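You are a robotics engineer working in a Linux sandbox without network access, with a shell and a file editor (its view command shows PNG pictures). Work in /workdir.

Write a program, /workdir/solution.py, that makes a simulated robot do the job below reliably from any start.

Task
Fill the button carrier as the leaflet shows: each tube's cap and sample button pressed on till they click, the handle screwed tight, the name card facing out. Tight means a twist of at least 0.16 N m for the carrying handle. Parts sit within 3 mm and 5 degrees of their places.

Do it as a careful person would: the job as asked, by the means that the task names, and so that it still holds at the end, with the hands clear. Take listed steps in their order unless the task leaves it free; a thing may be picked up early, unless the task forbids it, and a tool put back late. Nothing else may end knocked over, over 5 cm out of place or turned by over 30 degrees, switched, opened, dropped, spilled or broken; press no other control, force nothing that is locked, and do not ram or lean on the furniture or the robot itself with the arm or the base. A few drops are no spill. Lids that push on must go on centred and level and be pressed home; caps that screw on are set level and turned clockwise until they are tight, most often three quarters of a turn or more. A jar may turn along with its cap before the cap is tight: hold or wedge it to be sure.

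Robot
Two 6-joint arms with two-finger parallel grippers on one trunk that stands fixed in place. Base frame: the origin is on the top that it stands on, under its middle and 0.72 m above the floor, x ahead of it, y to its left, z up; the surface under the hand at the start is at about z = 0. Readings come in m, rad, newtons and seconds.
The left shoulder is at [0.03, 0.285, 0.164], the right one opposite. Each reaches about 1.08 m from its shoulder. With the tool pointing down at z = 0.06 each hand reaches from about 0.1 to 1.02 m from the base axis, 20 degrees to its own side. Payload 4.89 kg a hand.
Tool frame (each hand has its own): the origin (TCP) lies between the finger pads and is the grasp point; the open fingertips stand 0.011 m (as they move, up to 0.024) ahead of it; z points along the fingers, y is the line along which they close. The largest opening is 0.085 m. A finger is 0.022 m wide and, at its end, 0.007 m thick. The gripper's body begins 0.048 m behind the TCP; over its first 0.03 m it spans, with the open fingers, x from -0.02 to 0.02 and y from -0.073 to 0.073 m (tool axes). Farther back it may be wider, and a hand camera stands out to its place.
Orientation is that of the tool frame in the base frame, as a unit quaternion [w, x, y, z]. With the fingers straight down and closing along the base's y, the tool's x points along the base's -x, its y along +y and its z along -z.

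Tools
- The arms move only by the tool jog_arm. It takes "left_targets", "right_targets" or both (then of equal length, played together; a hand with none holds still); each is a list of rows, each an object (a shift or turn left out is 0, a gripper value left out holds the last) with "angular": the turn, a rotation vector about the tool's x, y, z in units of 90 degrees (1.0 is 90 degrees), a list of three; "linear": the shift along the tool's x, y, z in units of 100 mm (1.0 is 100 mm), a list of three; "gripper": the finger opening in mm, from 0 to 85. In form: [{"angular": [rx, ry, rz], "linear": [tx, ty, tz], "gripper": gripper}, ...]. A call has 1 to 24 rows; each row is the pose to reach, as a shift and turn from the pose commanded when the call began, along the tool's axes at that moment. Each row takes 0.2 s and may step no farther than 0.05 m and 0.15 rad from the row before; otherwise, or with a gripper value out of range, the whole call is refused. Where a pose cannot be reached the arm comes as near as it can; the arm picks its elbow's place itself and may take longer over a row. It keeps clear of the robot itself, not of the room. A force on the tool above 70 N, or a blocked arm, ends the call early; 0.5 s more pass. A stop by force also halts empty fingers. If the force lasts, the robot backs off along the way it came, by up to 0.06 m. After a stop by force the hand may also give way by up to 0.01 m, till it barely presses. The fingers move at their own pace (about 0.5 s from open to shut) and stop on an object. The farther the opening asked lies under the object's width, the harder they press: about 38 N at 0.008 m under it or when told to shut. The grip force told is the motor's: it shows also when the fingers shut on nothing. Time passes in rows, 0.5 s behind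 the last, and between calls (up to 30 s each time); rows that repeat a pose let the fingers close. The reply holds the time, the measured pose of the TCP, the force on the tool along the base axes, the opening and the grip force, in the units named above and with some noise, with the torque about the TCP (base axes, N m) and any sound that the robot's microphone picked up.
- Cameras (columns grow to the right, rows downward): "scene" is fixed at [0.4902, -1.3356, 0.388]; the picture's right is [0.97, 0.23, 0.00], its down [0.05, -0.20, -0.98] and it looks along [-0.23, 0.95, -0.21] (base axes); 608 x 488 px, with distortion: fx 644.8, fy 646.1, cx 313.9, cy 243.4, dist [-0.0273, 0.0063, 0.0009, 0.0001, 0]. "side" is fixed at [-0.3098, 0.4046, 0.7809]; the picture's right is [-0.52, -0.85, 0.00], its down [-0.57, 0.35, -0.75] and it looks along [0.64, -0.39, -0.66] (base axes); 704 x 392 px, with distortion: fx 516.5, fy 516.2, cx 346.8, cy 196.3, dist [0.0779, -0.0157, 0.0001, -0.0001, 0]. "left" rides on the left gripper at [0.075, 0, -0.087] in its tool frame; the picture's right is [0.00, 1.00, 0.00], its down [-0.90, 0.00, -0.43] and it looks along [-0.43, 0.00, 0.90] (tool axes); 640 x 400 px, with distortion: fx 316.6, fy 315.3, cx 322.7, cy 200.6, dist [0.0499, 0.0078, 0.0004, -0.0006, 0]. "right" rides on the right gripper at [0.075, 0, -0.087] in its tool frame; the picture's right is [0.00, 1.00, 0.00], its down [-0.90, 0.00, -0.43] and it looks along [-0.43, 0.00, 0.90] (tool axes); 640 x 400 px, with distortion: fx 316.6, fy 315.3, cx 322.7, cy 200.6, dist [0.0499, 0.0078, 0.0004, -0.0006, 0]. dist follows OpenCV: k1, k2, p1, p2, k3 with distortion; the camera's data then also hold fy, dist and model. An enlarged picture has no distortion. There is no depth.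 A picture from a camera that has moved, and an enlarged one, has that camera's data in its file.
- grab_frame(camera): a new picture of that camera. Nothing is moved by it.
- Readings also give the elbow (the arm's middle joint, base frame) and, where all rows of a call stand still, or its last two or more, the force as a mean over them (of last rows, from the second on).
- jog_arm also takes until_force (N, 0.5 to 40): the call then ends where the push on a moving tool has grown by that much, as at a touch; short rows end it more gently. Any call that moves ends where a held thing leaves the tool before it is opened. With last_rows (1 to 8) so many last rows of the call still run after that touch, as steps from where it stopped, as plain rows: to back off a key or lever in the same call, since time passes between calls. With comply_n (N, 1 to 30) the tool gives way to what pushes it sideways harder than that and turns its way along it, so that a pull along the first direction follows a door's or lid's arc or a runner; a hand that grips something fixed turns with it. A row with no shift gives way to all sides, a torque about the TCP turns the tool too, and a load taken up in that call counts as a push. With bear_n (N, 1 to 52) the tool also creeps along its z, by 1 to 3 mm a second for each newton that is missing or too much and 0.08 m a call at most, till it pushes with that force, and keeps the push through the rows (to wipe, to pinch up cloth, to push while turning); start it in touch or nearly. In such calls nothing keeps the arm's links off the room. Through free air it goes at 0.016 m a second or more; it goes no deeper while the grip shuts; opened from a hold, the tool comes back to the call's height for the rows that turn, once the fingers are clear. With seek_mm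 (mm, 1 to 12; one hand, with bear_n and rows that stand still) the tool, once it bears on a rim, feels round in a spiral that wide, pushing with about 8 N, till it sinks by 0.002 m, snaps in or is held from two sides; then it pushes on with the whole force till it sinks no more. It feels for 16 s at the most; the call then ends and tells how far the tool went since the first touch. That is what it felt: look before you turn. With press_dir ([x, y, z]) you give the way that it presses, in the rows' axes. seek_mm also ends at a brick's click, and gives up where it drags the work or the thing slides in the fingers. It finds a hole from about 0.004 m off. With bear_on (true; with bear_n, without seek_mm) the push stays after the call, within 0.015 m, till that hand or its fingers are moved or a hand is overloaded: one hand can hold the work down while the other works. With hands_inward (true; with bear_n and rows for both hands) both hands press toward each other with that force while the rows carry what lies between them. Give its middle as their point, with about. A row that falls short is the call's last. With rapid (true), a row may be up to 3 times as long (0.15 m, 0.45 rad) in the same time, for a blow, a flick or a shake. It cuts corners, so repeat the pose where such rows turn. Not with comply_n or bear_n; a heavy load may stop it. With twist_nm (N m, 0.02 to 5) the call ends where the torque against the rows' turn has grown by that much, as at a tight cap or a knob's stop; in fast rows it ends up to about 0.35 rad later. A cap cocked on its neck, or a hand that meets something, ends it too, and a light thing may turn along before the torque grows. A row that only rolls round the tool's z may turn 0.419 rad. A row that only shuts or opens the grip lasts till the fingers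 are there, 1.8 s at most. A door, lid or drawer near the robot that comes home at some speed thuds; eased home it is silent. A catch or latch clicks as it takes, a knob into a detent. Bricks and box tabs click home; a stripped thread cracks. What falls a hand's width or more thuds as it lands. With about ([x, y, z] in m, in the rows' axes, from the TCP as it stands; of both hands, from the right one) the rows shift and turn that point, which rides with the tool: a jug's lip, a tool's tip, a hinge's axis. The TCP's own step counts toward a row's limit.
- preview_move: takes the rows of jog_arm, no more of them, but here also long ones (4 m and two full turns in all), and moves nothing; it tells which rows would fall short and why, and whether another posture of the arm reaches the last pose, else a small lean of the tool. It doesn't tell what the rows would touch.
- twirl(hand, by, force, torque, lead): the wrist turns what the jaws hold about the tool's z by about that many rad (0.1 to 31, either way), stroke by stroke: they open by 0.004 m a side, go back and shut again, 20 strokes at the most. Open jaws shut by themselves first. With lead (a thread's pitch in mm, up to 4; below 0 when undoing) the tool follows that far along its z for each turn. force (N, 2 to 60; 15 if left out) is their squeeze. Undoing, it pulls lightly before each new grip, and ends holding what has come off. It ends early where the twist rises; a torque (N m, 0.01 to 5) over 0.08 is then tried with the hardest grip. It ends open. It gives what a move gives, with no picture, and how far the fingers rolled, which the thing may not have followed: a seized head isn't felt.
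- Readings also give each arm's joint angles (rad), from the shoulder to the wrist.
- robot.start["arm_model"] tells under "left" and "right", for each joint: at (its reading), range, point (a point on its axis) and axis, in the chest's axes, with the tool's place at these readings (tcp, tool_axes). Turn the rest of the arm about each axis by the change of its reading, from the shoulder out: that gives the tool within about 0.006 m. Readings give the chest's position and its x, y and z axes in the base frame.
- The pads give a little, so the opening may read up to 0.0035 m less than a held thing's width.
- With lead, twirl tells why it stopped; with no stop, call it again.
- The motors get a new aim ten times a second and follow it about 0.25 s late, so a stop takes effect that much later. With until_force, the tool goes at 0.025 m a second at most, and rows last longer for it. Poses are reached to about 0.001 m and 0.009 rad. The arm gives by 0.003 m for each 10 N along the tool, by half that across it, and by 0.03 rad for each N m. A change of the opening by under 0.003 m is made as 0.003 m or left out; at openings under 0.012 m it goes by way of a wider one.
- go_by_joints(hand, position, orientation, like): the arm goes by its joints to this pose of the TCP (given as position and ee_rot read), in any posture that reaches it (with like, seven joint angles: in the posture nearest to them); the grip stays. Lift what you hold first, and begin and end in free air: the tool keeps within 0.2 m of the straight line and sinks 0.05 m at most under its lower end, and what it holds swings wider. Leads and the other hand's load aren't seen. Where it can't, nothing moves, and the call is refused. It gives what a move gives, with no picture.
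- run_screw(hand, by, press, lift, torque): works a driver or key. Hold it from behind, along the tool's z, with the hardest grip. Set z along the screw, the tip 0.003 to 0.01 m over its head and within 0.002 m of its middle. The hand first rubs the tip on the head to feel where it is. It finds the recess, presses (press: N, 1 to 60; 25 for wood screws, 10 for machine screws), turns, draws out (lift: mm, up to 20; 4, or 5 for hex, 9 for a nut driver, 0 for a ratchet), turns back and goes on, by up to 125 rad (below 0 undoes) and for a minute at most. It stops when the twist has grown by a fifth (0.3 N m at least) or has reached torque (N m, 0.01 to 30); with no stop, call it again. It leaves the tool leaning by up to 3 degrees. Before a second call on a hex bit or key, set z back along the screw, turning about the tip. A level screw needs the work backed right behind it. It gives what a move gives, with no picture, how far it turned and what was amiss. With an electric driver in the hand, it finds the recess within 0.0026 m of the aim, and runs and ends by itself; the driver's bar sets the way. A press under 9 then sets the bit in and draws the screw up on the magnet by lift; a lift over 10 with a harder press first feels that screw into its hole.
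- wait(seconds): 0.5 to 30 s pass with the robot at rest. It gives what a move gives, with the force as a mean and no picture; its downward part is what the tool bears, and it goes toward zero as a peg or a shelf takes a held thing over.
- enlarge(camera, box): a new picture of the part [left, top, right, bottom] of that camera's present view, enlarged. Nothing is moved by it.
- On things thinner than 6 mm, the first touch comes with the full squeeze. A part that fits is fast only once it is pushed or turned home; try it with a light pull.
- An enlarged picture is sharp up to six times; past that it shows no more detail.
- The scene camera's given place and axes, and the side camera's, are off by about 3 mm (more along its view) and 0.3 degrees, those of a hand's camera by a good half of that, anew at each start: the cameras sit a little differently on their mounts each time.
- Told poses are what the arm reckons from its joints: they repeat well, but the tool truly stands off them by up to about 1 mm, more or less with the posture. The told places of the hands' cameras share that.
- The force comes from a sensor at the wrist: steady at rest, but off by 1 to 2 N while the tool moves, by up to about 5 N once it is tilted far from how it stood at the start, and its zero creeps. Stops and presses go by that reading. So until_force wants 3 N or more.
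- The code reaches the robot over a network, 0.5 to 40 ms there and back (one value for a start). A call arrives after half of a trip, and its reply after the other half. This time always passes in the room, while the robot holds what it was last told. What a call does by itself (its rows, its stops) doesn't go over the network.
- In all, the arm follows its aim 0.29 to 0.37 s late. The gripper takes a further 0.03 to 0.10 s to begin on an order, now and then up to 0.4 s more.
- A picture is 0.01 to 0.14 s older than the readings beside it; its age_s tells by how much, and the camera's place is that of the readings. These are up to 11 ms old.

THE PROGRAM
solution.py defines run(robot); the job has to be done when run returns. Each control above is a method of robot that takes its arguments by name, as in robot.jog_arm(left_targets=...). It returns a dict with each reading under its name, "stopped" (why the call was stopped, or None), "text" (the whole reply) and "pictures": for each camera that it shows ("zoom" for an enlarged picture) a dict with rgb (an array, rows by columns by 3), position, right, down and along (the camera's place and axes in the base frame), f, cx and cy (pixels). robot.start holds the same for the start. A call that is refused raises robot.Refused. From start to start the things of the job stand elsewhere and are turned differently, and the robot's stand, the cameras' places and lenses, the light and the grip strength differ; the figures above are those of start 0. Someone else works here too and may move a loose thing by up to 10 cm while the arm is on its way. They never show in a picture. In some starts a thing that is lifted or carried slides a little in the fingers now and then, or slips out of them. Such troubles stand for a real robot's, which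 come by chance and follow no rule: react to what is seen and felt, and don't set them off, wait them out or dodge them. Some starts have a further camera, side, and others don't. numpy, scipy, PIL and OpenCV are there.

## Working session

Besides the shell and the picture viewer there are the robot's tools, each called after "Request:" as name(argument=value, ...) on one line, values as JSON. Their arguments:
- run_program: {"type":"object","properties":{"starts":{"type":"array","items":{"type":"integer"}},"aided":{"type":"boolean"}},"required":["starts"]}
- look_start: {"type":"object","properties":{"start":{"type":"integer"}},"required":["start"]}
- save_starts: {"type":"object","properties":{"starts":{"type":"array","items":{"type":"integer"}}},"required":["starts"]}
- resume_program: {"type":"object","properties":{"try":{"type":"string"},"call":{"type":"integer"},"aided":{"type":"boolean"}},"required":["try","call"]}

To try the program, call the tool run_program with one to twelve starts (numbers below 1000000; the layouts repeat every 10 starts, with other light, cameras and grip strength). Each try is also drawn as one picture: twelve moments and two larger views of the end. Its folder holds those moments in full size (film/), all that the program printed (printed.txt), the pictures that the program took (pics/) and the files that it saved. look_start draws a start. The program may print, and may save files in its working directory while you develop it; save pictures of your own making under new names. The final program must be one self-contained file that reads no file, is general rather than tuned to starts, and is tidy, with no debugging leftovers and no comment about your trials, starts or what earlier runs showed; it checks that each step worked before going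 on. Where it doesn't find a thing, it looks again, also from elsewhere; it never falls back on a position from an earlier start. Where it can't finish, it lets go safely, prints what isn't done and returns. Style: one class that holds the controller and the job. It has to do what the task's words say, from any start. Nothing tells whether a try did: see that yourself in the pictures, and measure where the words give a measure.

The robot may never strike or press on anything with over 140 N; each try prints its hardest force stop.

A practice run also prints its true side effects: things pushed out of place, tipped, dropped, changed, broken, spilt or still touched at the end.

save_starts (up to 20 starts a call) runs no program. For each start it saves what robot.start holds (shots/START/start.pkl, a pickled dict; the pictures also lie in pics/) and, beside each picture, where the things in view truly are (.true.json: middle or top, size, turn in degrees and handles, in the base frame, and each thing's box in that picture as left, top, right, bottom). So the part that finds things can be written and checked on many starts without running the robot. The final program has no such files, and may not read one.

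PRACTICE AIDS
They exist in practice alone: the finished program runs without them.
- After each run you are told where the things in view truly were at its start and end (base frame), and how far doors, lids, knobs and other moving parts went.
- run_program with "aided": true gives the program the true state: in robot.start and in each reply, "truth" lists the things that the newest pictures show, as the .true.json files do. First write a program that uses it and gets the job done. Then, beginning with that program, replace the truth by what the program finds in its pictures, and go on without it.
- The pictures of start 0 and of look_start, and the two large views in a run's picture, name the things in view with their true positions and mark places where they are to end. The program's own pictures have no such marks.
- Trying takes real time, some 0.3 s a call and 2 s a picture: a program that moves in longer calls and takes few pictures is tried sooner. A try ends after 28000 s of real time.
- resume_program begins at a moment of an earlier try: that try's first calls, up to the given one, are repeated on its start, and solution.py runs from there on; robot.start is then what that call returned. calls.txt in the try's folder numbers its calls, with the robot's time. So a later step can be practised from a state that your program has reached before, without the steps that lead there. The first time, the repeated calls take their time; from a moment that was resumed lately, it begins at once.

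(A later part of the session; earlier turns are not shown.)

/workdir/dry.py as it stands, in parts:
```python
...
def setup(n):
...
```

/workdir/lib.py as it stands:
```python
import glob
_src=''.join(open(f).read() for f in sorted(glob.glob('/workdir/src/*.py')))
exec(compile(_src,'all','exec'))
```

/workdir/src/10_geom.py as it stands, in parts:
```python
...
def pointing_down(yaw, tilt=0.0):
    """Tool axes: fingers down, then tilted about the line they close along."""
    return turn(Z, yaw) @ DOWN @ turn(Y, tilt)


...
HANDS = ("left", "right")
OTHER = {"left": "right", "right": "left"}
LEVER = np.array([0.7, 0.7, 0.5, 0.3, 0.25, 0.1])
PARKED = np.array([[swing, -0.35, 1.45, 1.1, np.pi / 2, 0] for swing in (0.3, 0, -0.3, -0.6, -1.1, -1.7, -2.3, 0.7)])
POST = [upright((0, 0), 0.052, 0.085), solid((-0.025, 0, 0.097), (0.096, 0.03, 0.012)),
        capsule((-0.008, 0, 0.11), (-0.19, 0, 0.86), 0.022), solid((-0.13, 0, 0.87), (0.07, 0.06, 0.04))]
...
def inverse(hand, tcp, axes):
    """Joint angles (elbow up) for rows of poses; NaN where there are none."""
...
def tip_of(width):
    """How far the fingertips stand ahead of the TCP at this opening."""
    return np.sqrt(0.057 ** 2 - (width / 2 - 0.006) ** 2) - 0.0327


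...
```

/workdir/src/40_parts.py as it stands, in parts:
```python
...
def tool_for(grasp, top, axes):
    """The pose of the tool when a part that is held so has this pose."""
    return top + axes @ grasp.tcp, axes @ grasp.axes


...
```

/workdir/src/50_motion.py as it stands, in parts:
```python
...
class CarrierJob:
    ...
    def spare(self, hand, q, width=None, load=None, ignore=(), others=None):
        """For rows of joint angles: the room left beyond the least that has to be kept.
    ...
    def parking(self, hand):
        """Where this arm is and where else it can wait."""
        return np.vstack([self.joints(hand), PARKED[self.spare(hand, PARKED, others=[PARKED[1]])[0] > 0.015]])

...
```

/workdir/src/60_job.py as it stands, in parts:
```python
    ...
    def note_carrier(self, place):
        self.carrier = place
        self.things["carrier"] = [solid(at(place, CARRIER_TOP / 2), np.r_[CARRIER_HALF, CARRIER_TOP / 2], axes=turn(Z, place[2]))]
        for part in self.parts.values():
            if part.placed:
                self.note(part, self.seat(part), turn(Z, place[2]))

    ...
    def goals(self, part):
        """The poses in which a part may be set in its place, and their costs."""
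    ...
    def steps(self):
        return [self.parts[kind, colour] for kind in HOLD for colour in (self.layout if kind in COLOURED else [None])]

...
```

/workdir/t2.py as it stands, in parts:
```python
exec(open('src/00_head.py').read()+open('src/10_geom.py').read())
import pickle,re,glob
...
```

```bash
cd /workdir; cat > t15.py <<'E'
from dry import *
np.set_printoptions(precision=0,suppress=True,linewidth=220)
def prep(n):
    j=setup(n)
    for p in j.steps()[:-1]: p.placed=True
    j.note_carrier(j.carrier); return j,j.parts['card',None]
def room(j,hand,g,poses,rises,width,ign):
    tcp,axes=map(np.array,zip(*(tool_for(g,*p) for p in poses))); q=np.array([inverse(hand,tcp+r*Z,axes) for r in rises]); pl=j.parking(OTHER[hand])
    return j.spare(hand,q.reshape(-1,6),width,np.empty((0,4)),ign,pl).reshape(len(pl),len(rises),-1).min(1).max(0)
if __name__=='__main__':
  for n in map(int,sys.argv[1:]):
    j,p=prep(n); print('layout',n,p.top*1e3,np.degrees(np.arctan2(p.axes[1,0],p.axes[0,0])))
    tilts=(-60,-45,-36,-24,-12,0,12,24,36,45,60)
    for hand in HANDS:
      for yaw in (90,-90):
        for al in (-0.032,0,0.032):
          a=[];b=[]
          for t in tilts:
            ax=pointing_down(np.radians(yaw),np.radians(t)); g=SimpleNamespace(tcp=al*Y-0.008*Z-(tip_of(0.002)-0.007)*ax[:,2],axes=ax)
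            r=room(j,hand,g,[(p.top,p.axes)],(0,0.025,0.05),0.012,[p.name])[0]; a.append('   .' if r==-1 else f'{r*1e3:4.0f}')
            r=room(j,hand,g,j.goals(p)[0],(0,0.015,0.037),0.006,[p.name]); b.append('      .' if r.max()==-1 else f'{r[0]*1e3:4.0f}/{r.max()*1e3:<3.0f}'.ljust(7))
          print(hand[0],f'{yaw:3d} {al*1e3:3.0f}',''.join(a),' |',''.join(b))
E
python3 t15.py 1 4 5
```

```text
layout 1 [ 42. 275.  58.] 15.000000000000002
l  90 -32    .  16   7 -61-119-143   .   .   .   .   .  |       . -10/-10 -10/-10 -10/-8   -8/0    -1/7   -10/-6  -10/-10 -10/-10 -14/-14 -20/-14
l  90   0    .  15 -28 -95-141   .   .   .   .   .   .  |       . -15/-10  -7/-7   -9/0   -10/-9  -10/-9  -10/-9   -9/-9   -9/-9  -15/-13      .
l  90  32    .  -9 -64-124-137   .   .   .   .   .   .  |  -20/-20 -10/-10 -10/-10 -10/-10 -10/-9   -1/-1   -8/-6  -10/-10 -10/-10      .      .
l -90 -32    .   .   .   .   .-143-119 -61   7  16  14  |  -20/-14 -14/-14 -10/-10 -10/-10 -10/-6   -1/7    -8/0   -10/-8  -10/-10 -10/-10 -10/-6 
l -90   0    .   .   .   .   .   .-141 -95 -28  16  12  |       . -15/-13  -9/-9   -9/-9  -10/-9  -10/-9  -10/-9   -9/0    -7/-5  -15/-10 -16/-10
l -90  32    .   .   .   .   .   .-137-124 -64 -10  -3  |       .      . -10/-10 -10/-10  -8/-6   -1/-1  -10/-9  -10/-10 -10/-10 -10/-10 -20/-5 
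r  90 -32  -39 -30  -9   8 -12 -32 -53 -70 -90 -90   .  |       .      .      . -10/-8   -8/0    -1/7   -10/-6  -10/-10 -10/-10 -14/-14 -20/-14
r  90   0  -46 -47  -7 -18 -39 -58 -79 -92 -91   .   .  |       .      .      .  -9/0   -10/-9  -10/-9  -10/-9   -9/-9   -9/-9  -15/-13 -16/-10
r  90  32  -51 -26 -35 -46 -65 -85-100 -84 -84   .   .  |       .      . -10/-10 -10/-10 -10/-9   -1/-1   -8/-6  -10/-10 -10/-10 -10/-10 -10/-6 
r -90 -32    . -90 -90 -97 -86 -69 -45 -20  -9 -30 -39  |  -20/-20 -14/-14 -10/-10 -10/-10 -10/-6   -1/7    -8/0   -10/-8       .      .      .
r -90   0    .   . -91 -91 -96 -92 -69 -44 -20 -47 -46  |  -16/-16 -15/-13  -9/-9   -9/-9  -10/-9  -10/-9  -10/-9   -9/0        .      .      .
r -90  32    .   . -84 -84 -88 -92 -88 -66 -45 -29 -51  |       . -10/-10 -10/-10 -10/-10  -8/-6   -1/-1  -10/-9  -10/-10 -10/-10      .      .
  missing blue tube
  missing orange tube
layout 4 [-27. 279.  58.] -3.0000000000000315
l  90 -32    .   .   .  17 -58-128   .   .   .   .   .  |       . -23/-23 -19/-19 -19/-19 -17/-17  -8/-8  -10/-5  -10/-8       .      .      .
l  90   0    .   .   . -23-101-157   .   .   .   .   .  |       . -23/-23 -19/-19  -9/-8  -10/-2  -10/-2  -10/-2       .      .      .      .
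l  90  32    .   .   3 -68-138   .   .   .   .   .   .  |       . -22/-22 -24/-24 -14/-14 -10/-1   -1/7    -8/0        .      .      .      .
l -90 -32    .   .   .   .   .-128 -58  12  11 -23 -67  |       .      .      . -10/-8  -10/-5   -8/-8  -17/-17 -19/-19 -19/-19 -23/-23 -23/-23
l -90   0    .   .   .   .   .-157-101 -23  12   9 -35  |       .      .      .      . -10/-2  -10/-2  -10/-2   -9/-8  -19/-19 -23/-23 -30/-30
l -90  32    .   .   .   .   .   .-138 -68 -21   2  -3  |       .      .      .      .  -8/0    -1/7   -10/-1  -10/-8  -18/-18 -21/-21 -36/-36
r  90 -32  -67 -62 -69 -36   1 -23 -41 -89 -79 -64   .  | -1000/-30 -23/-23 -19/-19 -19/-19 -17/-17  -8/-8  -10/-5  -10/-8  -10/-9  -10/-9  -26/-26
r  90   0  -68 -54 -39  -4 -14 -29 -63-103 -65   .   .  |  -30/-30 -23/-23 -19/-19  -9/-8  -10/-5  -10/-9  -10/-9   -9/2    -7/-5  -15/-10 -46/-46
r  90  32  -51 -25  -7   2 -22 -50 -95 -72   .   .   .  |  -36/-36 -22/-22 -24/-24 -14/-14 -10/-5   -1/1    -8/0   -10/-8  -10/-10 -11/-11 -65/-65
r -90 -32    .   .   .   .   .   .   .   .   .   .   .  |       . -10/-10 -10/-10 -10/-10 -10/-5   -8/-8  -17/-17 -19/-19 -19/-19 -23/-23-1000/-30
r -90   0    .   .   .   .   .   .   .   .   .   .   .  |       .      .  -7/-7   -9/-7  -10/-9  -10/-9  -10/-5   -9/-8  -19/-19 -23/-23 -30/-30
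r -90  32    .   .   .   .   .   .   .   .   .   .   .  |       .      . -10/-10 -10/-10  -8/-4   -1/1   -10/-5  -10/-8  -18/-18 -21/-21 -36/-36
  missing yellow tube
  missing yellow button
layout 5 [ 98. 234.  58.] -39.00000000000003
l  90 -32  -33 -17   3 -61-108-112 -57   .   .   .   .  |       . -10/-10 -10/-10 -10/-8   -8/0    -1/7   -10/-5  -10/-10 -10/-10 -14/-14 -20/-14
l  90   0  -25   9 -30 -89-118 -77   .   .   .   .   .  |       . -15/-10  -7/-7   -9/0   -10/-9  -10/-10 -10/-10  -9/-9   -9/-9  -15/-13      .
l  90  32  -23 -10 -61-108-104 -55   .   .   .-113   .  |       . -10/-10 -10/-10 -10/-10 -10/-9   -1/-1   -8/-6  -10/-10 -10/-10      .      .
l -90 -32    .   .   .   . -57-112-108 -61   3 -17 -33  |  -20/-14 -14/-14 -10/-10 -10/-10 -10/-5   -1/7    -8/0   -10/-8  -10/-10 -10/-10 -10/-6 
l -90   0    .   .   .   .   . -77-118 -89 -30   4 -25  |       . -15/-13  -9/-9   -9/-9  -10/-10 -10/-10 -10/-9   -9/0    -7/-5  -15/-10 -16/-10
l -90  32    .   .   .   .   . -55-104-108 -61 -10  -7  |       .      . -10/-10 -10/-10  -8/-6   -1/-1  -10/-9  -10/-10 -10/-10 -10/-9  -20/-5 
r  90 -32  -51 -64 -66 -33   0  -0  -4 -12  -3  -1  -0  |       .      .      . -10/-8   -8/0    -1/7   -10/-5  -10/-10 -10/-10 -14/-14 -20/-14
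r  90   0  -72 -69 -48  -4  -1  -1  -8  -9  -2  -2  -1  |       .      .      .  -9/0   -10/-9  -10/-10 -10/-10  -9/-9   -9/-9  -15/-13 -16/-10
r  90  32  -51 -41 -17  -1  -1  -2 -10  -5  -2  -2   .  |       .      . -10/-10 -10/-10 -10/-9   -1/-1   -8/-6  -10/-10 -10/-10 -10/-10 -10/-6 
r -90 -32   -0  -1  -3 -12  -4  -0   0 -33 -66 -64 -51  |  -20/-20 -14/-14 -10/-10 -10/-10 -10/-5   -1/7    -8/0   -10/-8       .      .      .
r -90   0    .  -2  -2  -9  -8  -1  -1  -4 -48 -69 -72  |  -16/-16 -15/-13  -9/-9   -9/-9  -10/-10 -10/-10 -10/-9   -9/0        .      .      .
r -90  32    .  -2  -2  -5 -10  -2  -1  -1 -17 -41 -51  |       . -10/-10 -10/-10 -10/-10  -8/-6   -1/-1  -10/-9  -10/-10 -10/-10      .      .
```

```bash
cd /workdir; python3 - <<'E'
s=open('src/10_geom.py').read()
s=s.replace('''PARKED = np.array([[swing, -0.35, 1.45, 1.1, np.pi / 2, 0] for swing in (0.3, 0, -0.3, -0.6, -1.1, -1.7, -2.3, 0.7)])''',
'''PARKED = np.array([[swing, -0.35, 1.45, 1.1, np.pi / 2, 0] for swing in (0.3, 0, -0.3, -0.6, -1.1, -1.7, -2.3, 0.7)]
                  + [[swing, -0.05, 0.55, 0.5, np.pi / 2, 0] for swing in (1.3, 1.6, 1.9, 2.2)])''')
open('src/10_geom.py','w').write(s)
E
cat > t16.py <<'E'
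from t15 import *
for n in map(int,sys.argv[1:]):
    j,p=prep(n); print('layout',n,p.top*1e3,np.degrees(np.arctan2(p.axes[1,0],p.axes[0,0])).round(),j.spare('left',PARKED,others=[PARKED[1]])[0]*1e3)
    for hand in ('right',):
      for yaw in (90,-90):
        for al in (-0.033,0.033):
          a=[];b=[]
          for t in (-12,-6,0,6,12):
            ax=pointing_down(np.radians(yaw),np.radians(t)); g=SimpleNamespace(tcp=al*Y-0.007*Z-(tip_of(0.002)-0.006)*ax[:,2],axes=ax)
            r=room(j,hand,g,[(p.top,p.axes)],(0,0.025,0.05),0.012,[p.name])[0]; a.append('   .' if r==-1 else f'{r*1e3:4.0f}')
            r=room(j,hand,g,j.goals(p)[0],(0,0.015,0.037),0.006,[p.name]); b.append('              .' if r.max()==-1 else f' {r*1e3}'.replace('.','').ljust(15))
          print(hand[0],f'{yaw:3d} {al*1e3:3.0f}',''.join(a),' |',''.join(b))
E
python3 t16.py 0 1 2 3 4 5 6 7 8 9 | grep -v missing
```

```text
layout 0 [ 98. 270.  58.] -9.0 [  76.   57.   40.  -12. -107. -220. -212.   25.   41.   36.   29.   -7.]
r  90 -33   20  21  21  21  17  |  [-9 -7 -3  1]  [-4 -2  1  6]  [-0  2  4  8]  [-6 -4 -0  1]  [-10  -8  -5  -6]
r  90  33    4  -6 -16 -25 -33  |  [-10  -8 -13 -14] [ -6  -6 -12 -14] [ -0  -6 -11 -14] [ -4  -6 -12 -14] [ -9  -7 -13 -14]
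r -90 -33    .   .   .   .   .  |  [-10  -8  -5  -6] [-6 -4 -0  1]  [-0  2  4  8]  [-4 -2  1  6]  [-9 -7 -3  1] 
r -90  33    .   .   .   .   .  |  [ -9  -7 -13 -14] [ -4  -6 -12 -14] [ -0  -6 -11 -14] [ -6  -6 -12 -14] [-10  -8 -13 -14]
layout 1 [ 42. 275.  58.] 15.0 [  51.   52.   40.  -12. -107. -220. -212.   25.   41.   36.   29.   -7.]
r  90 -33   20  21  21  20   9  |  [-9 -7 -3  1]  [-4 -2  1  6]  [-0  2  4  8]  [-6 -4 -0  1]  [-10  -8  -5  -7]
r  90  33   -5 -15 -24 -33 -43  |  [-10  -8  -9 -14] [ -6  -4  -9 -14] [ -0  -3  -9 -14] [ -4  -3  -9 -14] [ -9  -7  -9 -14]
r -90 -33  -25 -17  -7   4  16  |  [-10  -8  -5  -7] [-6 -4 -0  1]  [-0  2  4  8]  [-4 -2  1  6]  [-9 -7 -3  1] 
r -90  33  -77 -69 -59 -46 -36  |  [ -9  -7  -9 -14] [ -4  -3  -9 -14] [ -0  -3  -9 -14] [ -6  -4  -9 -14] [-10  -8  -9 -14]
layout 2 [ 44. 240.  58.] -6.0 [  54.   51.   40.  -12. -107. -220. -212.   25.   41.   36.   29.   -7.]
r  90 -33    2  21  21  21  20  |  [-9 -7 -3  1]  [-4 -2  1  6]  [-0  2  4  8]  [-6 -4 -0  1]  [-10  -8  -5  -7]
r  90  33   20  12  -0 -14 -26  |  [-10  -8 -10 -14] [ -6  -4 -10 -14] [ -0  -3  -9 -14] [ -4  -4 -10 -14] [ -9  -7 -10 -14]
r -90 -33    .   .   .   .   .  |  [-10  -8  -5  -7] [-6 -4 -0  1]  [-0  2  4  8]  [-4 -2  1  6]  [-9 -7 -3  1] 
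r -90  33    .   .   .   .   .  |  [ -9  -7 -10 -14] [ -4  -4 -10 -14] [ -0  -3  -9 -14] [ -6  -4 -10 -14] [-10  -8 -10 -14]
layout 3 [168. 351.  58.] -9.0 [  80.   90.   40.  -12. -107. -220. -212.   25.   41.   36.   29.   -7.]
r  90 -33   19  12   5  -2  -9  |  [-9 -7 -3  1]  [-4 -2  1  6]  [-0  2  4  9]  [-6 -4 -0  2]  [-10  -8  -5  -6]
r  90  33  -27 -30 -33 -34 -34  |  [-10  -8 -11 -14] [ -6  -5 -11 -14] [ -0  -4 -10 -14] [ -4  -5 -11 -14] [ -9  -7 -11 -14]
r -90 -33    .   .   5   9  12  |  [-10  -8  -5  -6] [-6 -4 -0  2]  [-0  2  4  9]  [-4 -2  1  6]  [-9 -7 -3  1] 
r -90  33    .   .   .   .   .  |  [ -9  -7 -11 -14] [ -4  -5 -11 -14] [ -0  -4 -10 -14] [ -6  -5 -11 -14] [-10  -8 -11 -14]
layout 4 [-27. 279.  58.] -3.0 [  59.   80.   83.   88.   -7. -120. -112.   50.   41.   36.   57.   57.]
r  90 -33    7  21  21  21  20  |  [-18 -18 -18 -18] [-14 -14 -14 -14] [-9 -9 -9 -9]  [ -6  -6  -6 -10] [-10  -8  -6 -11]
r  90  33   18   8  -1 -12 -23  |  [-10  -8  -5 -13] [ -6  -4  -0 -16] [ -0   2  -1 -18] [ -4  -2   1 -11] [-9 -7 -3  1] 
r -90 -33    .   .   .   .   .  |  [  -10    -8    -6 -1000] [ -6  -6  -6 -10] [-9 -9 -9 -9]  [-14 -14 -14 -14] [-18 -18 -18 -18]
r -90  33    .   .   .   .   .  |  [   -9    -7    -3 -1000] [   -4    -2     1 -1000] [ -0   2  -1 -18] [ -6  -4  -0 -16] [-10  -8  -5 -13]
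layout 5 [ 98. 234.  58.] -39.0 [  80.   65.   40.  -12. -107. -220. -212.   25.   41.   36.   29.   -7.]
r  90 -33   15  21  21  21  20  |  [-9 -7 -3  1]  [-4 -2  1  6]  [-0  2  4  8]  [-6 -4 -0  2]  [-10  -8  -5  -6]
r  90  33   20  21  21  21  16  |  [-10  -8 -10 -14] [ -6  -4 -10 -14] [ -0  -3  -9 -14] [ -4  -4 -10 -14] [ -9  -7 -10 -14]
r -90 -33   20  21  21  21  15  |  [-10  -8  -5  -6] [-6 -4 -0  2]  [-0  2  4  8]  [-4 -2  1  6]  [-9 -7 -3  1] 
r -90  33   16  21  21  21  20  |  [ -9  -7 -10 -14] [ -4  -4 -10 -14] [ -0  -3  -9 -14] [ -6  -4 -10 -14] [-10  -8 -10 -14]
layout 6 [ 51. 225.  58.] -3.0 [  57.   51.   40.  -12. -107. -220. -212.   25.   41.   36.   29.   -7.]
r  90 -33    2  19  21  21  20  |  [-9 -7 -3  1]  [-4 -2  1  6]  [-0  2  4  8]  [-6 -4 -0  2]  [-10  -8  -5  -6]
r  90  33   20  21  14   1 -12  |  [-10  -8  -9 -14] [ -6  -4  -9 -14] [ -0  -3  -9 -14] [ -4  -3  -9 -14] [ -9  -7  -9 -14]
r -90 -33    .   .   .   .   2  |  [-10  -8  -5  -6] [-6 -4 -0  2]  [-0  2  4  8]  [-4 -2  1  6]  [-9 -7 -3  1] 
r -90  33    .   .   .   .   .  |  [ -9  -7  -9 -14] [ -4  -3  -9 -14] [ -0  -3  -9 -14] [ -6  -4  -9 -14] [-10  -8  -9 -14]
layout 7 [221. 386.  58.] -6.0 [  90.   90.   88.   36.  -59. -172. -164.   73.   41.   36.   57.   41.]
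r  90 -33   20  21  21  18  15  |  [ -9  -7 -10 -14] [ -4  -4 -10 -14] [ -0  -4 -10 -14] [ -6  -4 -10 -14] [-10  -8 -11 -14]
r  90  33   12  12  12  13   .  |  [-10  -8  -6  -7] [-6 -4 -0  0]  [-0  2  4  7]  [-4 -2  1  6]  [-9 -7 -3  1] 
r -90 -33   15  18  21  21  20  |  [-10  -8 -11 -14] [ -6  -4 -10 -14] [ -0  -4 -10 -14] [ -4  -4 -10 -14] [ -9  -7 -10 -14]
r -90  33    .  13  12  12  12  |  [-9 -7 -3  1]  [-4 -2  1  6]  [-0  2  4  7]  [-6 -4 -0  0]  [-10  -8  -6  -7]
layout 8 [-49. 282.  58.] 27.0 [  67.   87.   83.   88.   -7. -120. -112.   55.   41.   36.   57.   57.]
r  90 -33   20  21  21  21  20  |  [-18 -18 -18 -18] [-14 -14 -14 -14] [-9 -9 -9 -9]  [-6 -6 -6 -9]  [-10  -8  -6 -10]
r  90  33   20  17  14  12   8  |  [-10  -8  -5 -12] [ -6  -4  -0 -15] [ -0   2   0 -17] [-4 -2  1 -9]  [-9 -7 -3  1] 
r -90 -33   20  21  21  21  20  |  [  -10    -8    -6 -1000] [-6 -6 -6 -9]  [-9 -9 -9 -9]  [-14 -14 -14 -14] [-18 -18 -18 -18]
r -90  33    7  11  14  17  20  |  [   -9    -7    -3 -1000] [-4 -2  1 -9]  [ -0   2   0 -17] [ -6  -4  -0 -15] [-10  -8  -5 -12]
layout 9 [ -9. 270.  58.] 36.0 [  55.   67.   40.  -12. -107. -220. -212.   25.   41.   36.   29.   -7.]
r  90 -33   20  21  21  21  20  |  [-9 -7 -3  1]  [-4 -2  1  6]  [-0  2  4  9]  [-6 -4 -0  2]  [-10  -8  -5  -5]
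r  90  33   11   6   2  -1  -7  |  [-10  -8 -11 -14] [ -6  -5 -11 -14] [ -0  -4 -10 -14] [ -4  -5 -11 -14] [ -9  -7 -11 -14]
r -90 -33   16  21  21  21  20  |  [-10  -8  -5  -5] [-6 -4 -0  2]  [-0  2  4  9]  [-4 -2  1  6]  [-9 -7 -3  1] 
r -90  33  -22 -16  -9  -1   7  |  [ -9  -7 -11 -14] [ -4  -5 -11 -14] [ -0  -4 -10 -14] [ -6  -5 -11 -14] [-10  -8 -11 -14]
```

```bash
cd /workdir && ls && wc -l src/*.py devlog.py dry.py && cat mk.sh && cat src/00_head.py src/10_geom.py
```

```text
base0.py
d1.txt
d2.txt
d8.py
dev.py
devlog.py
dry.py
exp1.py
exp2.py
exp3.py
exp_collect.py
lib.py
meas.py
mk.sh
mont.py
pics
runs
shots
solution.py
src
start0
t1.py
t10.py
t11.py
t12.py
t13.py
t14.py
t15.py
t16.py
t2.py
t3.py
t4.py
t5.py
t6.py
t7.py
t8.py
t9.py
v
   10 src/00_head.py
  182 src/10_geom.py
  220 src/20_view.py
  169 src/30_find.py
   71 src/40_parts.py
  258 src/50_motion.py
  429 src/60_job.py
   85 devlog.py
   38 dry.py
 1462 total
#!/bin/bash
# mk.sh dev [run part] | final
cd /workdir
if [ "$1" = final ]; then cat src/*.py > solution.py; else cat src/*.py devlog.py > solution.py; [ -n "$2" ] && echo "RESUME=('$2','$3')" >> solution.py; fi
[ -n "$4" ] && cat $4 >> solution.py
python3 -c "import solution"
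"""Fills the button carrier as its leaflet shows."""
import itertools
from types import SimpleNamespace

import cv2
import numpy as np
from numpy.linalg import norm
from scipy.optimize import least_squares, linear_sum_assignment
from scipy.sparse.csgraph import dijkstra
from scipy.spatial.transform import Rotation

# ---------------------------------------------------------------- geometry

X, Y, Z = np.eye(3)
DOWN = np.diag([-1.0, 1.0, -1.0])


def turn(axis, angle):
    return Rotation.from_rotvec(np.multiply(axis, angle)).as_matrix()


def unit(v):
    return v / np.maximum(norm(v, axis=-1, keepdims=True), 1e-12)


def wrap(angle):
    return (angle + np.pi) % (2 * np.pi) - np.pi


def at(p, z):
    """The point over p at the height z."""
    return np.array([p[0], p[1], z])


def pointing_down(yaw, tilt=0.0):
    """Tool axes: fingers down, then tilted about the line they close along."""
    return turn(Z, yaw) @ DOWN @ turn(Y, tilt)


def solid(centre, half=(0, 0, 0), radius=0.0, rounding=0.0, axes=np.eye(3)):
    """A box that is widened sideways by radius and all round by rounding."""
    return np.r_[centre, half, radius, rounding, np.ravel(axes)]


def upright(p, radius, top, foot=0.0):
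    return solid(at(p, (top + foot) / 2), (0, 0, (top - foot) / 2), radius)


def capsule(a, b, radius):
    a, b = np.asarray(a, float), np.asarray(b, float)
    z = unit(b - a)
    x = unit(np.cross(z, [0.31, 0.53, 0.79]))
    return solid((a + b) / 2, (0, 0, norm(b - a) / 2), 0, radius, np.c_[x, np.cross(z, x), z])


def distance_to(points, solids):
    """Distance of each point to the nearest of the solids."""
    best = np.full(points.shape[:-1], 9.0)
    for s in solids:
        d = np.abs((points - s[:3]) @ s[8:].reshape(3, 3)) - s[3:6]
        side = np.hypot(np.maximum(d[..., 0], 0), np.maximum(d[..., 1], 0)) - s[6]
        best = np.minimum(best, np.hypot(np.maximum(side, 0), np.maximum(d[..., 2], 0)) - s[7])
    return best


# ---------------------------------------------------------------- the arms

SHOULDER_Z, UPPER_ARM, FOREARM, WRIST_OUT, WRIST_ON, TOOL_LENGTH = 0.164, 0.425, 0.392, 0.134, 0.1, 0.242
FOOT = np.array([0.06, -0.42, 0.0])
MIRROR = {"right": np.array([1.0, 1.0, 1.0]), "left": np.array([1.0, -1.0, 1.0])}
JOINT_LOW = np.array([-2.9, -1.55, 0.3, -1.05, 0.3, -2.98])
JOINT_HIGH = np.array([2.9, 1.85, 2.8, 4.6, 2.84, 2.98])
CAMERA_AT = np.array([0.075, 0.0, -0.087])
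SIGHT = np.array([-0.259, 0.0, 0.966])
HANDS = ("left", "right")
OTHER = {"left": "right", "right": "left"}
LEVER = np.array([0.7, 0.7, 0.5, 0.3, 0.25, 0.1])
PARKED = np.array([[swing, -0.35, 1.45, 1.1, np.pi / 2, 0] for swing in (0.3, 0, -0.3, -0.6, -1.1, -1.7, -2.3, 0.7)]
                  + [[swing, -0.05, 0.55, 0.5, np.pi / 2, 0] for swing in (1.3, 1.6, 1.9, 2.2)])
POST = [upright((0, 0), 0.052, 0.085), solid((-0.025, 0, 0.097), (0.096, 0.03, 0.012)),
        capsule((-0.008, 0, 0.11), (-0.19, 0, 0.86), 0.022), solid((-0.13, 0, 0.87), (0.07, 0.06, 0.04))]


def arm_axes(q0):
    zero = np.zeros_like(q0)
    return np.stack([np.cos(q0), np.sin(q0), zero], -1), np.stack([-np.sin(q0), np.cos(q0), zero], -1)


def forward(hand, q):
    """TCP, tool axes and the links (end, end, radius) for rows of joint angles."""
    q = np.atleast_2d(q)
    ahead, out = arm_axes(q[:, 0])
    c = q.T[:, :, None]
    shoulder = FOOT + SHOULDER_Z * Z + 0 * ahead
    elbow = shoulder + UPPER_ARM * (np.cos(c[1]) * Z + np.sin(c[1]) * ahead)
    wrist1 = elbow + FOREARM * (np.cos(c[1] + c[2]) * Z + np.sin(c[1] + c[2]) * ahead)
    pitch = c[1] + c[2] - c[3]
    link = np.cos(pitch) * ahead - np.sin(pitch) * Z
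    wrist2 = wrist1 + WRIST_OUT * out
    wrist3 = wrist2 + WRIST_ON * link
    z = np.cos(c[4]) * out - np.sin(c[4]) * (np.cos(pitch) * Z + np.sin(pitch) * ahead)
    x = -np.cos(c[5]) * link - np.sin(c[5]) * np.cross(z, link)
    m = MIRROR[hand]
    links = [(shoulder - 0.15 * Z, shoulder + 0.01 * Z, 0.062),
             (shoulder + 0.04 * out, shoulder + 0.158 * out, 0.06),
             (shoulder + 0.138 * out, elbow + 0.138 * out, 0.052),
             (elbow + 0.027 * out, elbow + 0.15 * out, 0.06),
             (elbow + 0.007 * out, wrist1 + 0.007 * out, 0.042),
             (wrist1 - 0.015 * out, wrist2, 0.043),
             (wrist2 - 0.015 * link, wrist3, 0.043),
             (wrist3 - 0.02 * z, wrist3 + 0.11 * z, 0.043)]
    axes = np.stack([x * m, np.cross(z * m, x * m), z * m], -1)
    return (wrist3 + TOOL_LENGTH * z) * m, axes, [(a * m, b * m, r) for a, b, r in links]


def inverse(hand, tcp, axes):
    """Joint angles (elbow up) for rows of poses; NaN where there are none."""
    m = MIRROR[hand]
    axes = np.reshape(axes, (-1, 3, 3))
    x, z = axes[:, :, 0] * m, axes[:, :, 2] * m
    wrist3 = np.atleast_2d(tcp) * m - TOOL_LENGTH * z - FOOT - SHOULDER_Z * Z
    x, z = x + 0 * wrist3, z + 0 * wrist3
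    reach = np.hypot(wrist3[:, 0], wrist3[:, 1])
    q0 = wrap(np.arctan2(wrist3[:, 1], wrist3[:, 0]) - np.arcsin(np.minimum(WRIST_OUT / reach, 1)))
    ahead, out = arm_axes(q0)
    q4 = np.arccos(np.clip((z * out).sum(1), -1, 1))
    pitch = np.arctan2(-(z * ahead).sum(1), -z[:, 2])
    link = np.cos(pitch)[:, None] * ahead - np.sin(pitch)[:, None] * Z
    wrist1 = wrist3 - WRIST_ON * link
    far, high = (wrist1 * ahead).sum(1), wrist1[:, 2]
    bend = (far ** 2 + high ** 2 - UPPER_ARM ** 2 - FOREARM ** 2) / (2 * UPPER_ARM * FOREARM)
    q2 = np.arccos(np.clip(bend, -1, 1))
    q1 = np.arctan2(far, high) - np.arctan2(FOREARM * np.sin(q2), UPPER_ARM + FOREARM * np.cos(q2))
    q5 = np.arctan2(-(x * np.cross(z, link)).sum(1), -(x * link).sum(1))
    q = np.c_[q0, q1, q2, q1 + q2 - pitch, q4, q5]
    q[~joints_allowed(q) | (reach < WRIST_OUT + 0.03)] = np.nan
    return q


def joints_allowed(q):
    return np.all((q > JOINT_LOW) & (q < JOINT_HIGH), axis=-1)


def tip_of(width):
    """How far the fingertips stand ahead of the TCP at this opening."""
    return np.sqrt(0.057 ** 2 - (width / 2 - 0.006) ** 2) - 0.0327


def gripper_balls(width):
    """The gripper as balls (x, y, z, radius) in the tool frame."""
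    tip, half = tip_of(width), width / 2
    knuckle = np.array([half + 0.022, tip - 0.054])
    crank = np.array([0.056 + 0.12 * width, -0.064 - 0.3 * width])
    balls = [(0, 0, -0.066, 0.022), (0, 0, -0.118, 0.04), (0.083, 0, -0.1, 0.023),
             (0.056, 0, -0.115, 0.014), (-0.042, 0, -0.094, 0.02), (-0.042, 0, -0.112, 0.02)]
    for s in (-1, 1):
        balls += [(0, s * 0.021, -0.084, 0.023), (0, s * (half + 0.012), tip - 0.054, 0.013)]
        for x in (-0.006, 0.006):
            balls += [(x, s * (half + r), tip - d, r) for d, r in ((0.005, 0.005), (0.015, 0.0055), (0.026, 0.006), (0.037, 0.007))]
            balls += [(x, s * y, z, 0.008) for y, z in np.linspace(knuckle, crank, 5)]
    return np.array(balls)


def link_balls(links, spacing=0.04):
    """Links as balls: centres (rows, balls, 3) and radii."""
    centres, radii = [], []
    for a, b, r in links:
        t = np.linspace(0, 1, int(norm(b[0] - a[0]) / spacing) + 2)
        centres.append(a[:, None] + (b - a)[:, None] * t[:, None])
        radii += [r] * len(t)
    return np.concatenate(centres, 1), np.array(radii)


def link_distance(points, link):
    a, b, r = link
    along = (b - a)[:, None]
    t = np.clip(((points - a[:, None]) * along).sum(-1) / (along ** 2).sum(-1), 0, 1)
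    return norm(points - a[:, None] - t[..., None] * along, axis=-1) - r


def arm_solids(hand, q):
    tcp, axes, links = forward(hand, q)
    tcp, axes = tcp[0], axes[0]
    return [capsule(a[0], b[0], r) for a, b, r in links] + [
        solid(tcp + axes @ [0, 0, -0.05], (0.02, 0.07, 0.075), axes=axes),
        solid(tcp + axes @ [0.022, 0, -0.105], (0.08, 0.04, 0.025), axes=axes)]


def eased(count):
    """Fractions of a move that begins and ends gently."""
    t = np.arange(1, count + 1) / count
    return t * t * (3 - 2 * t)
```

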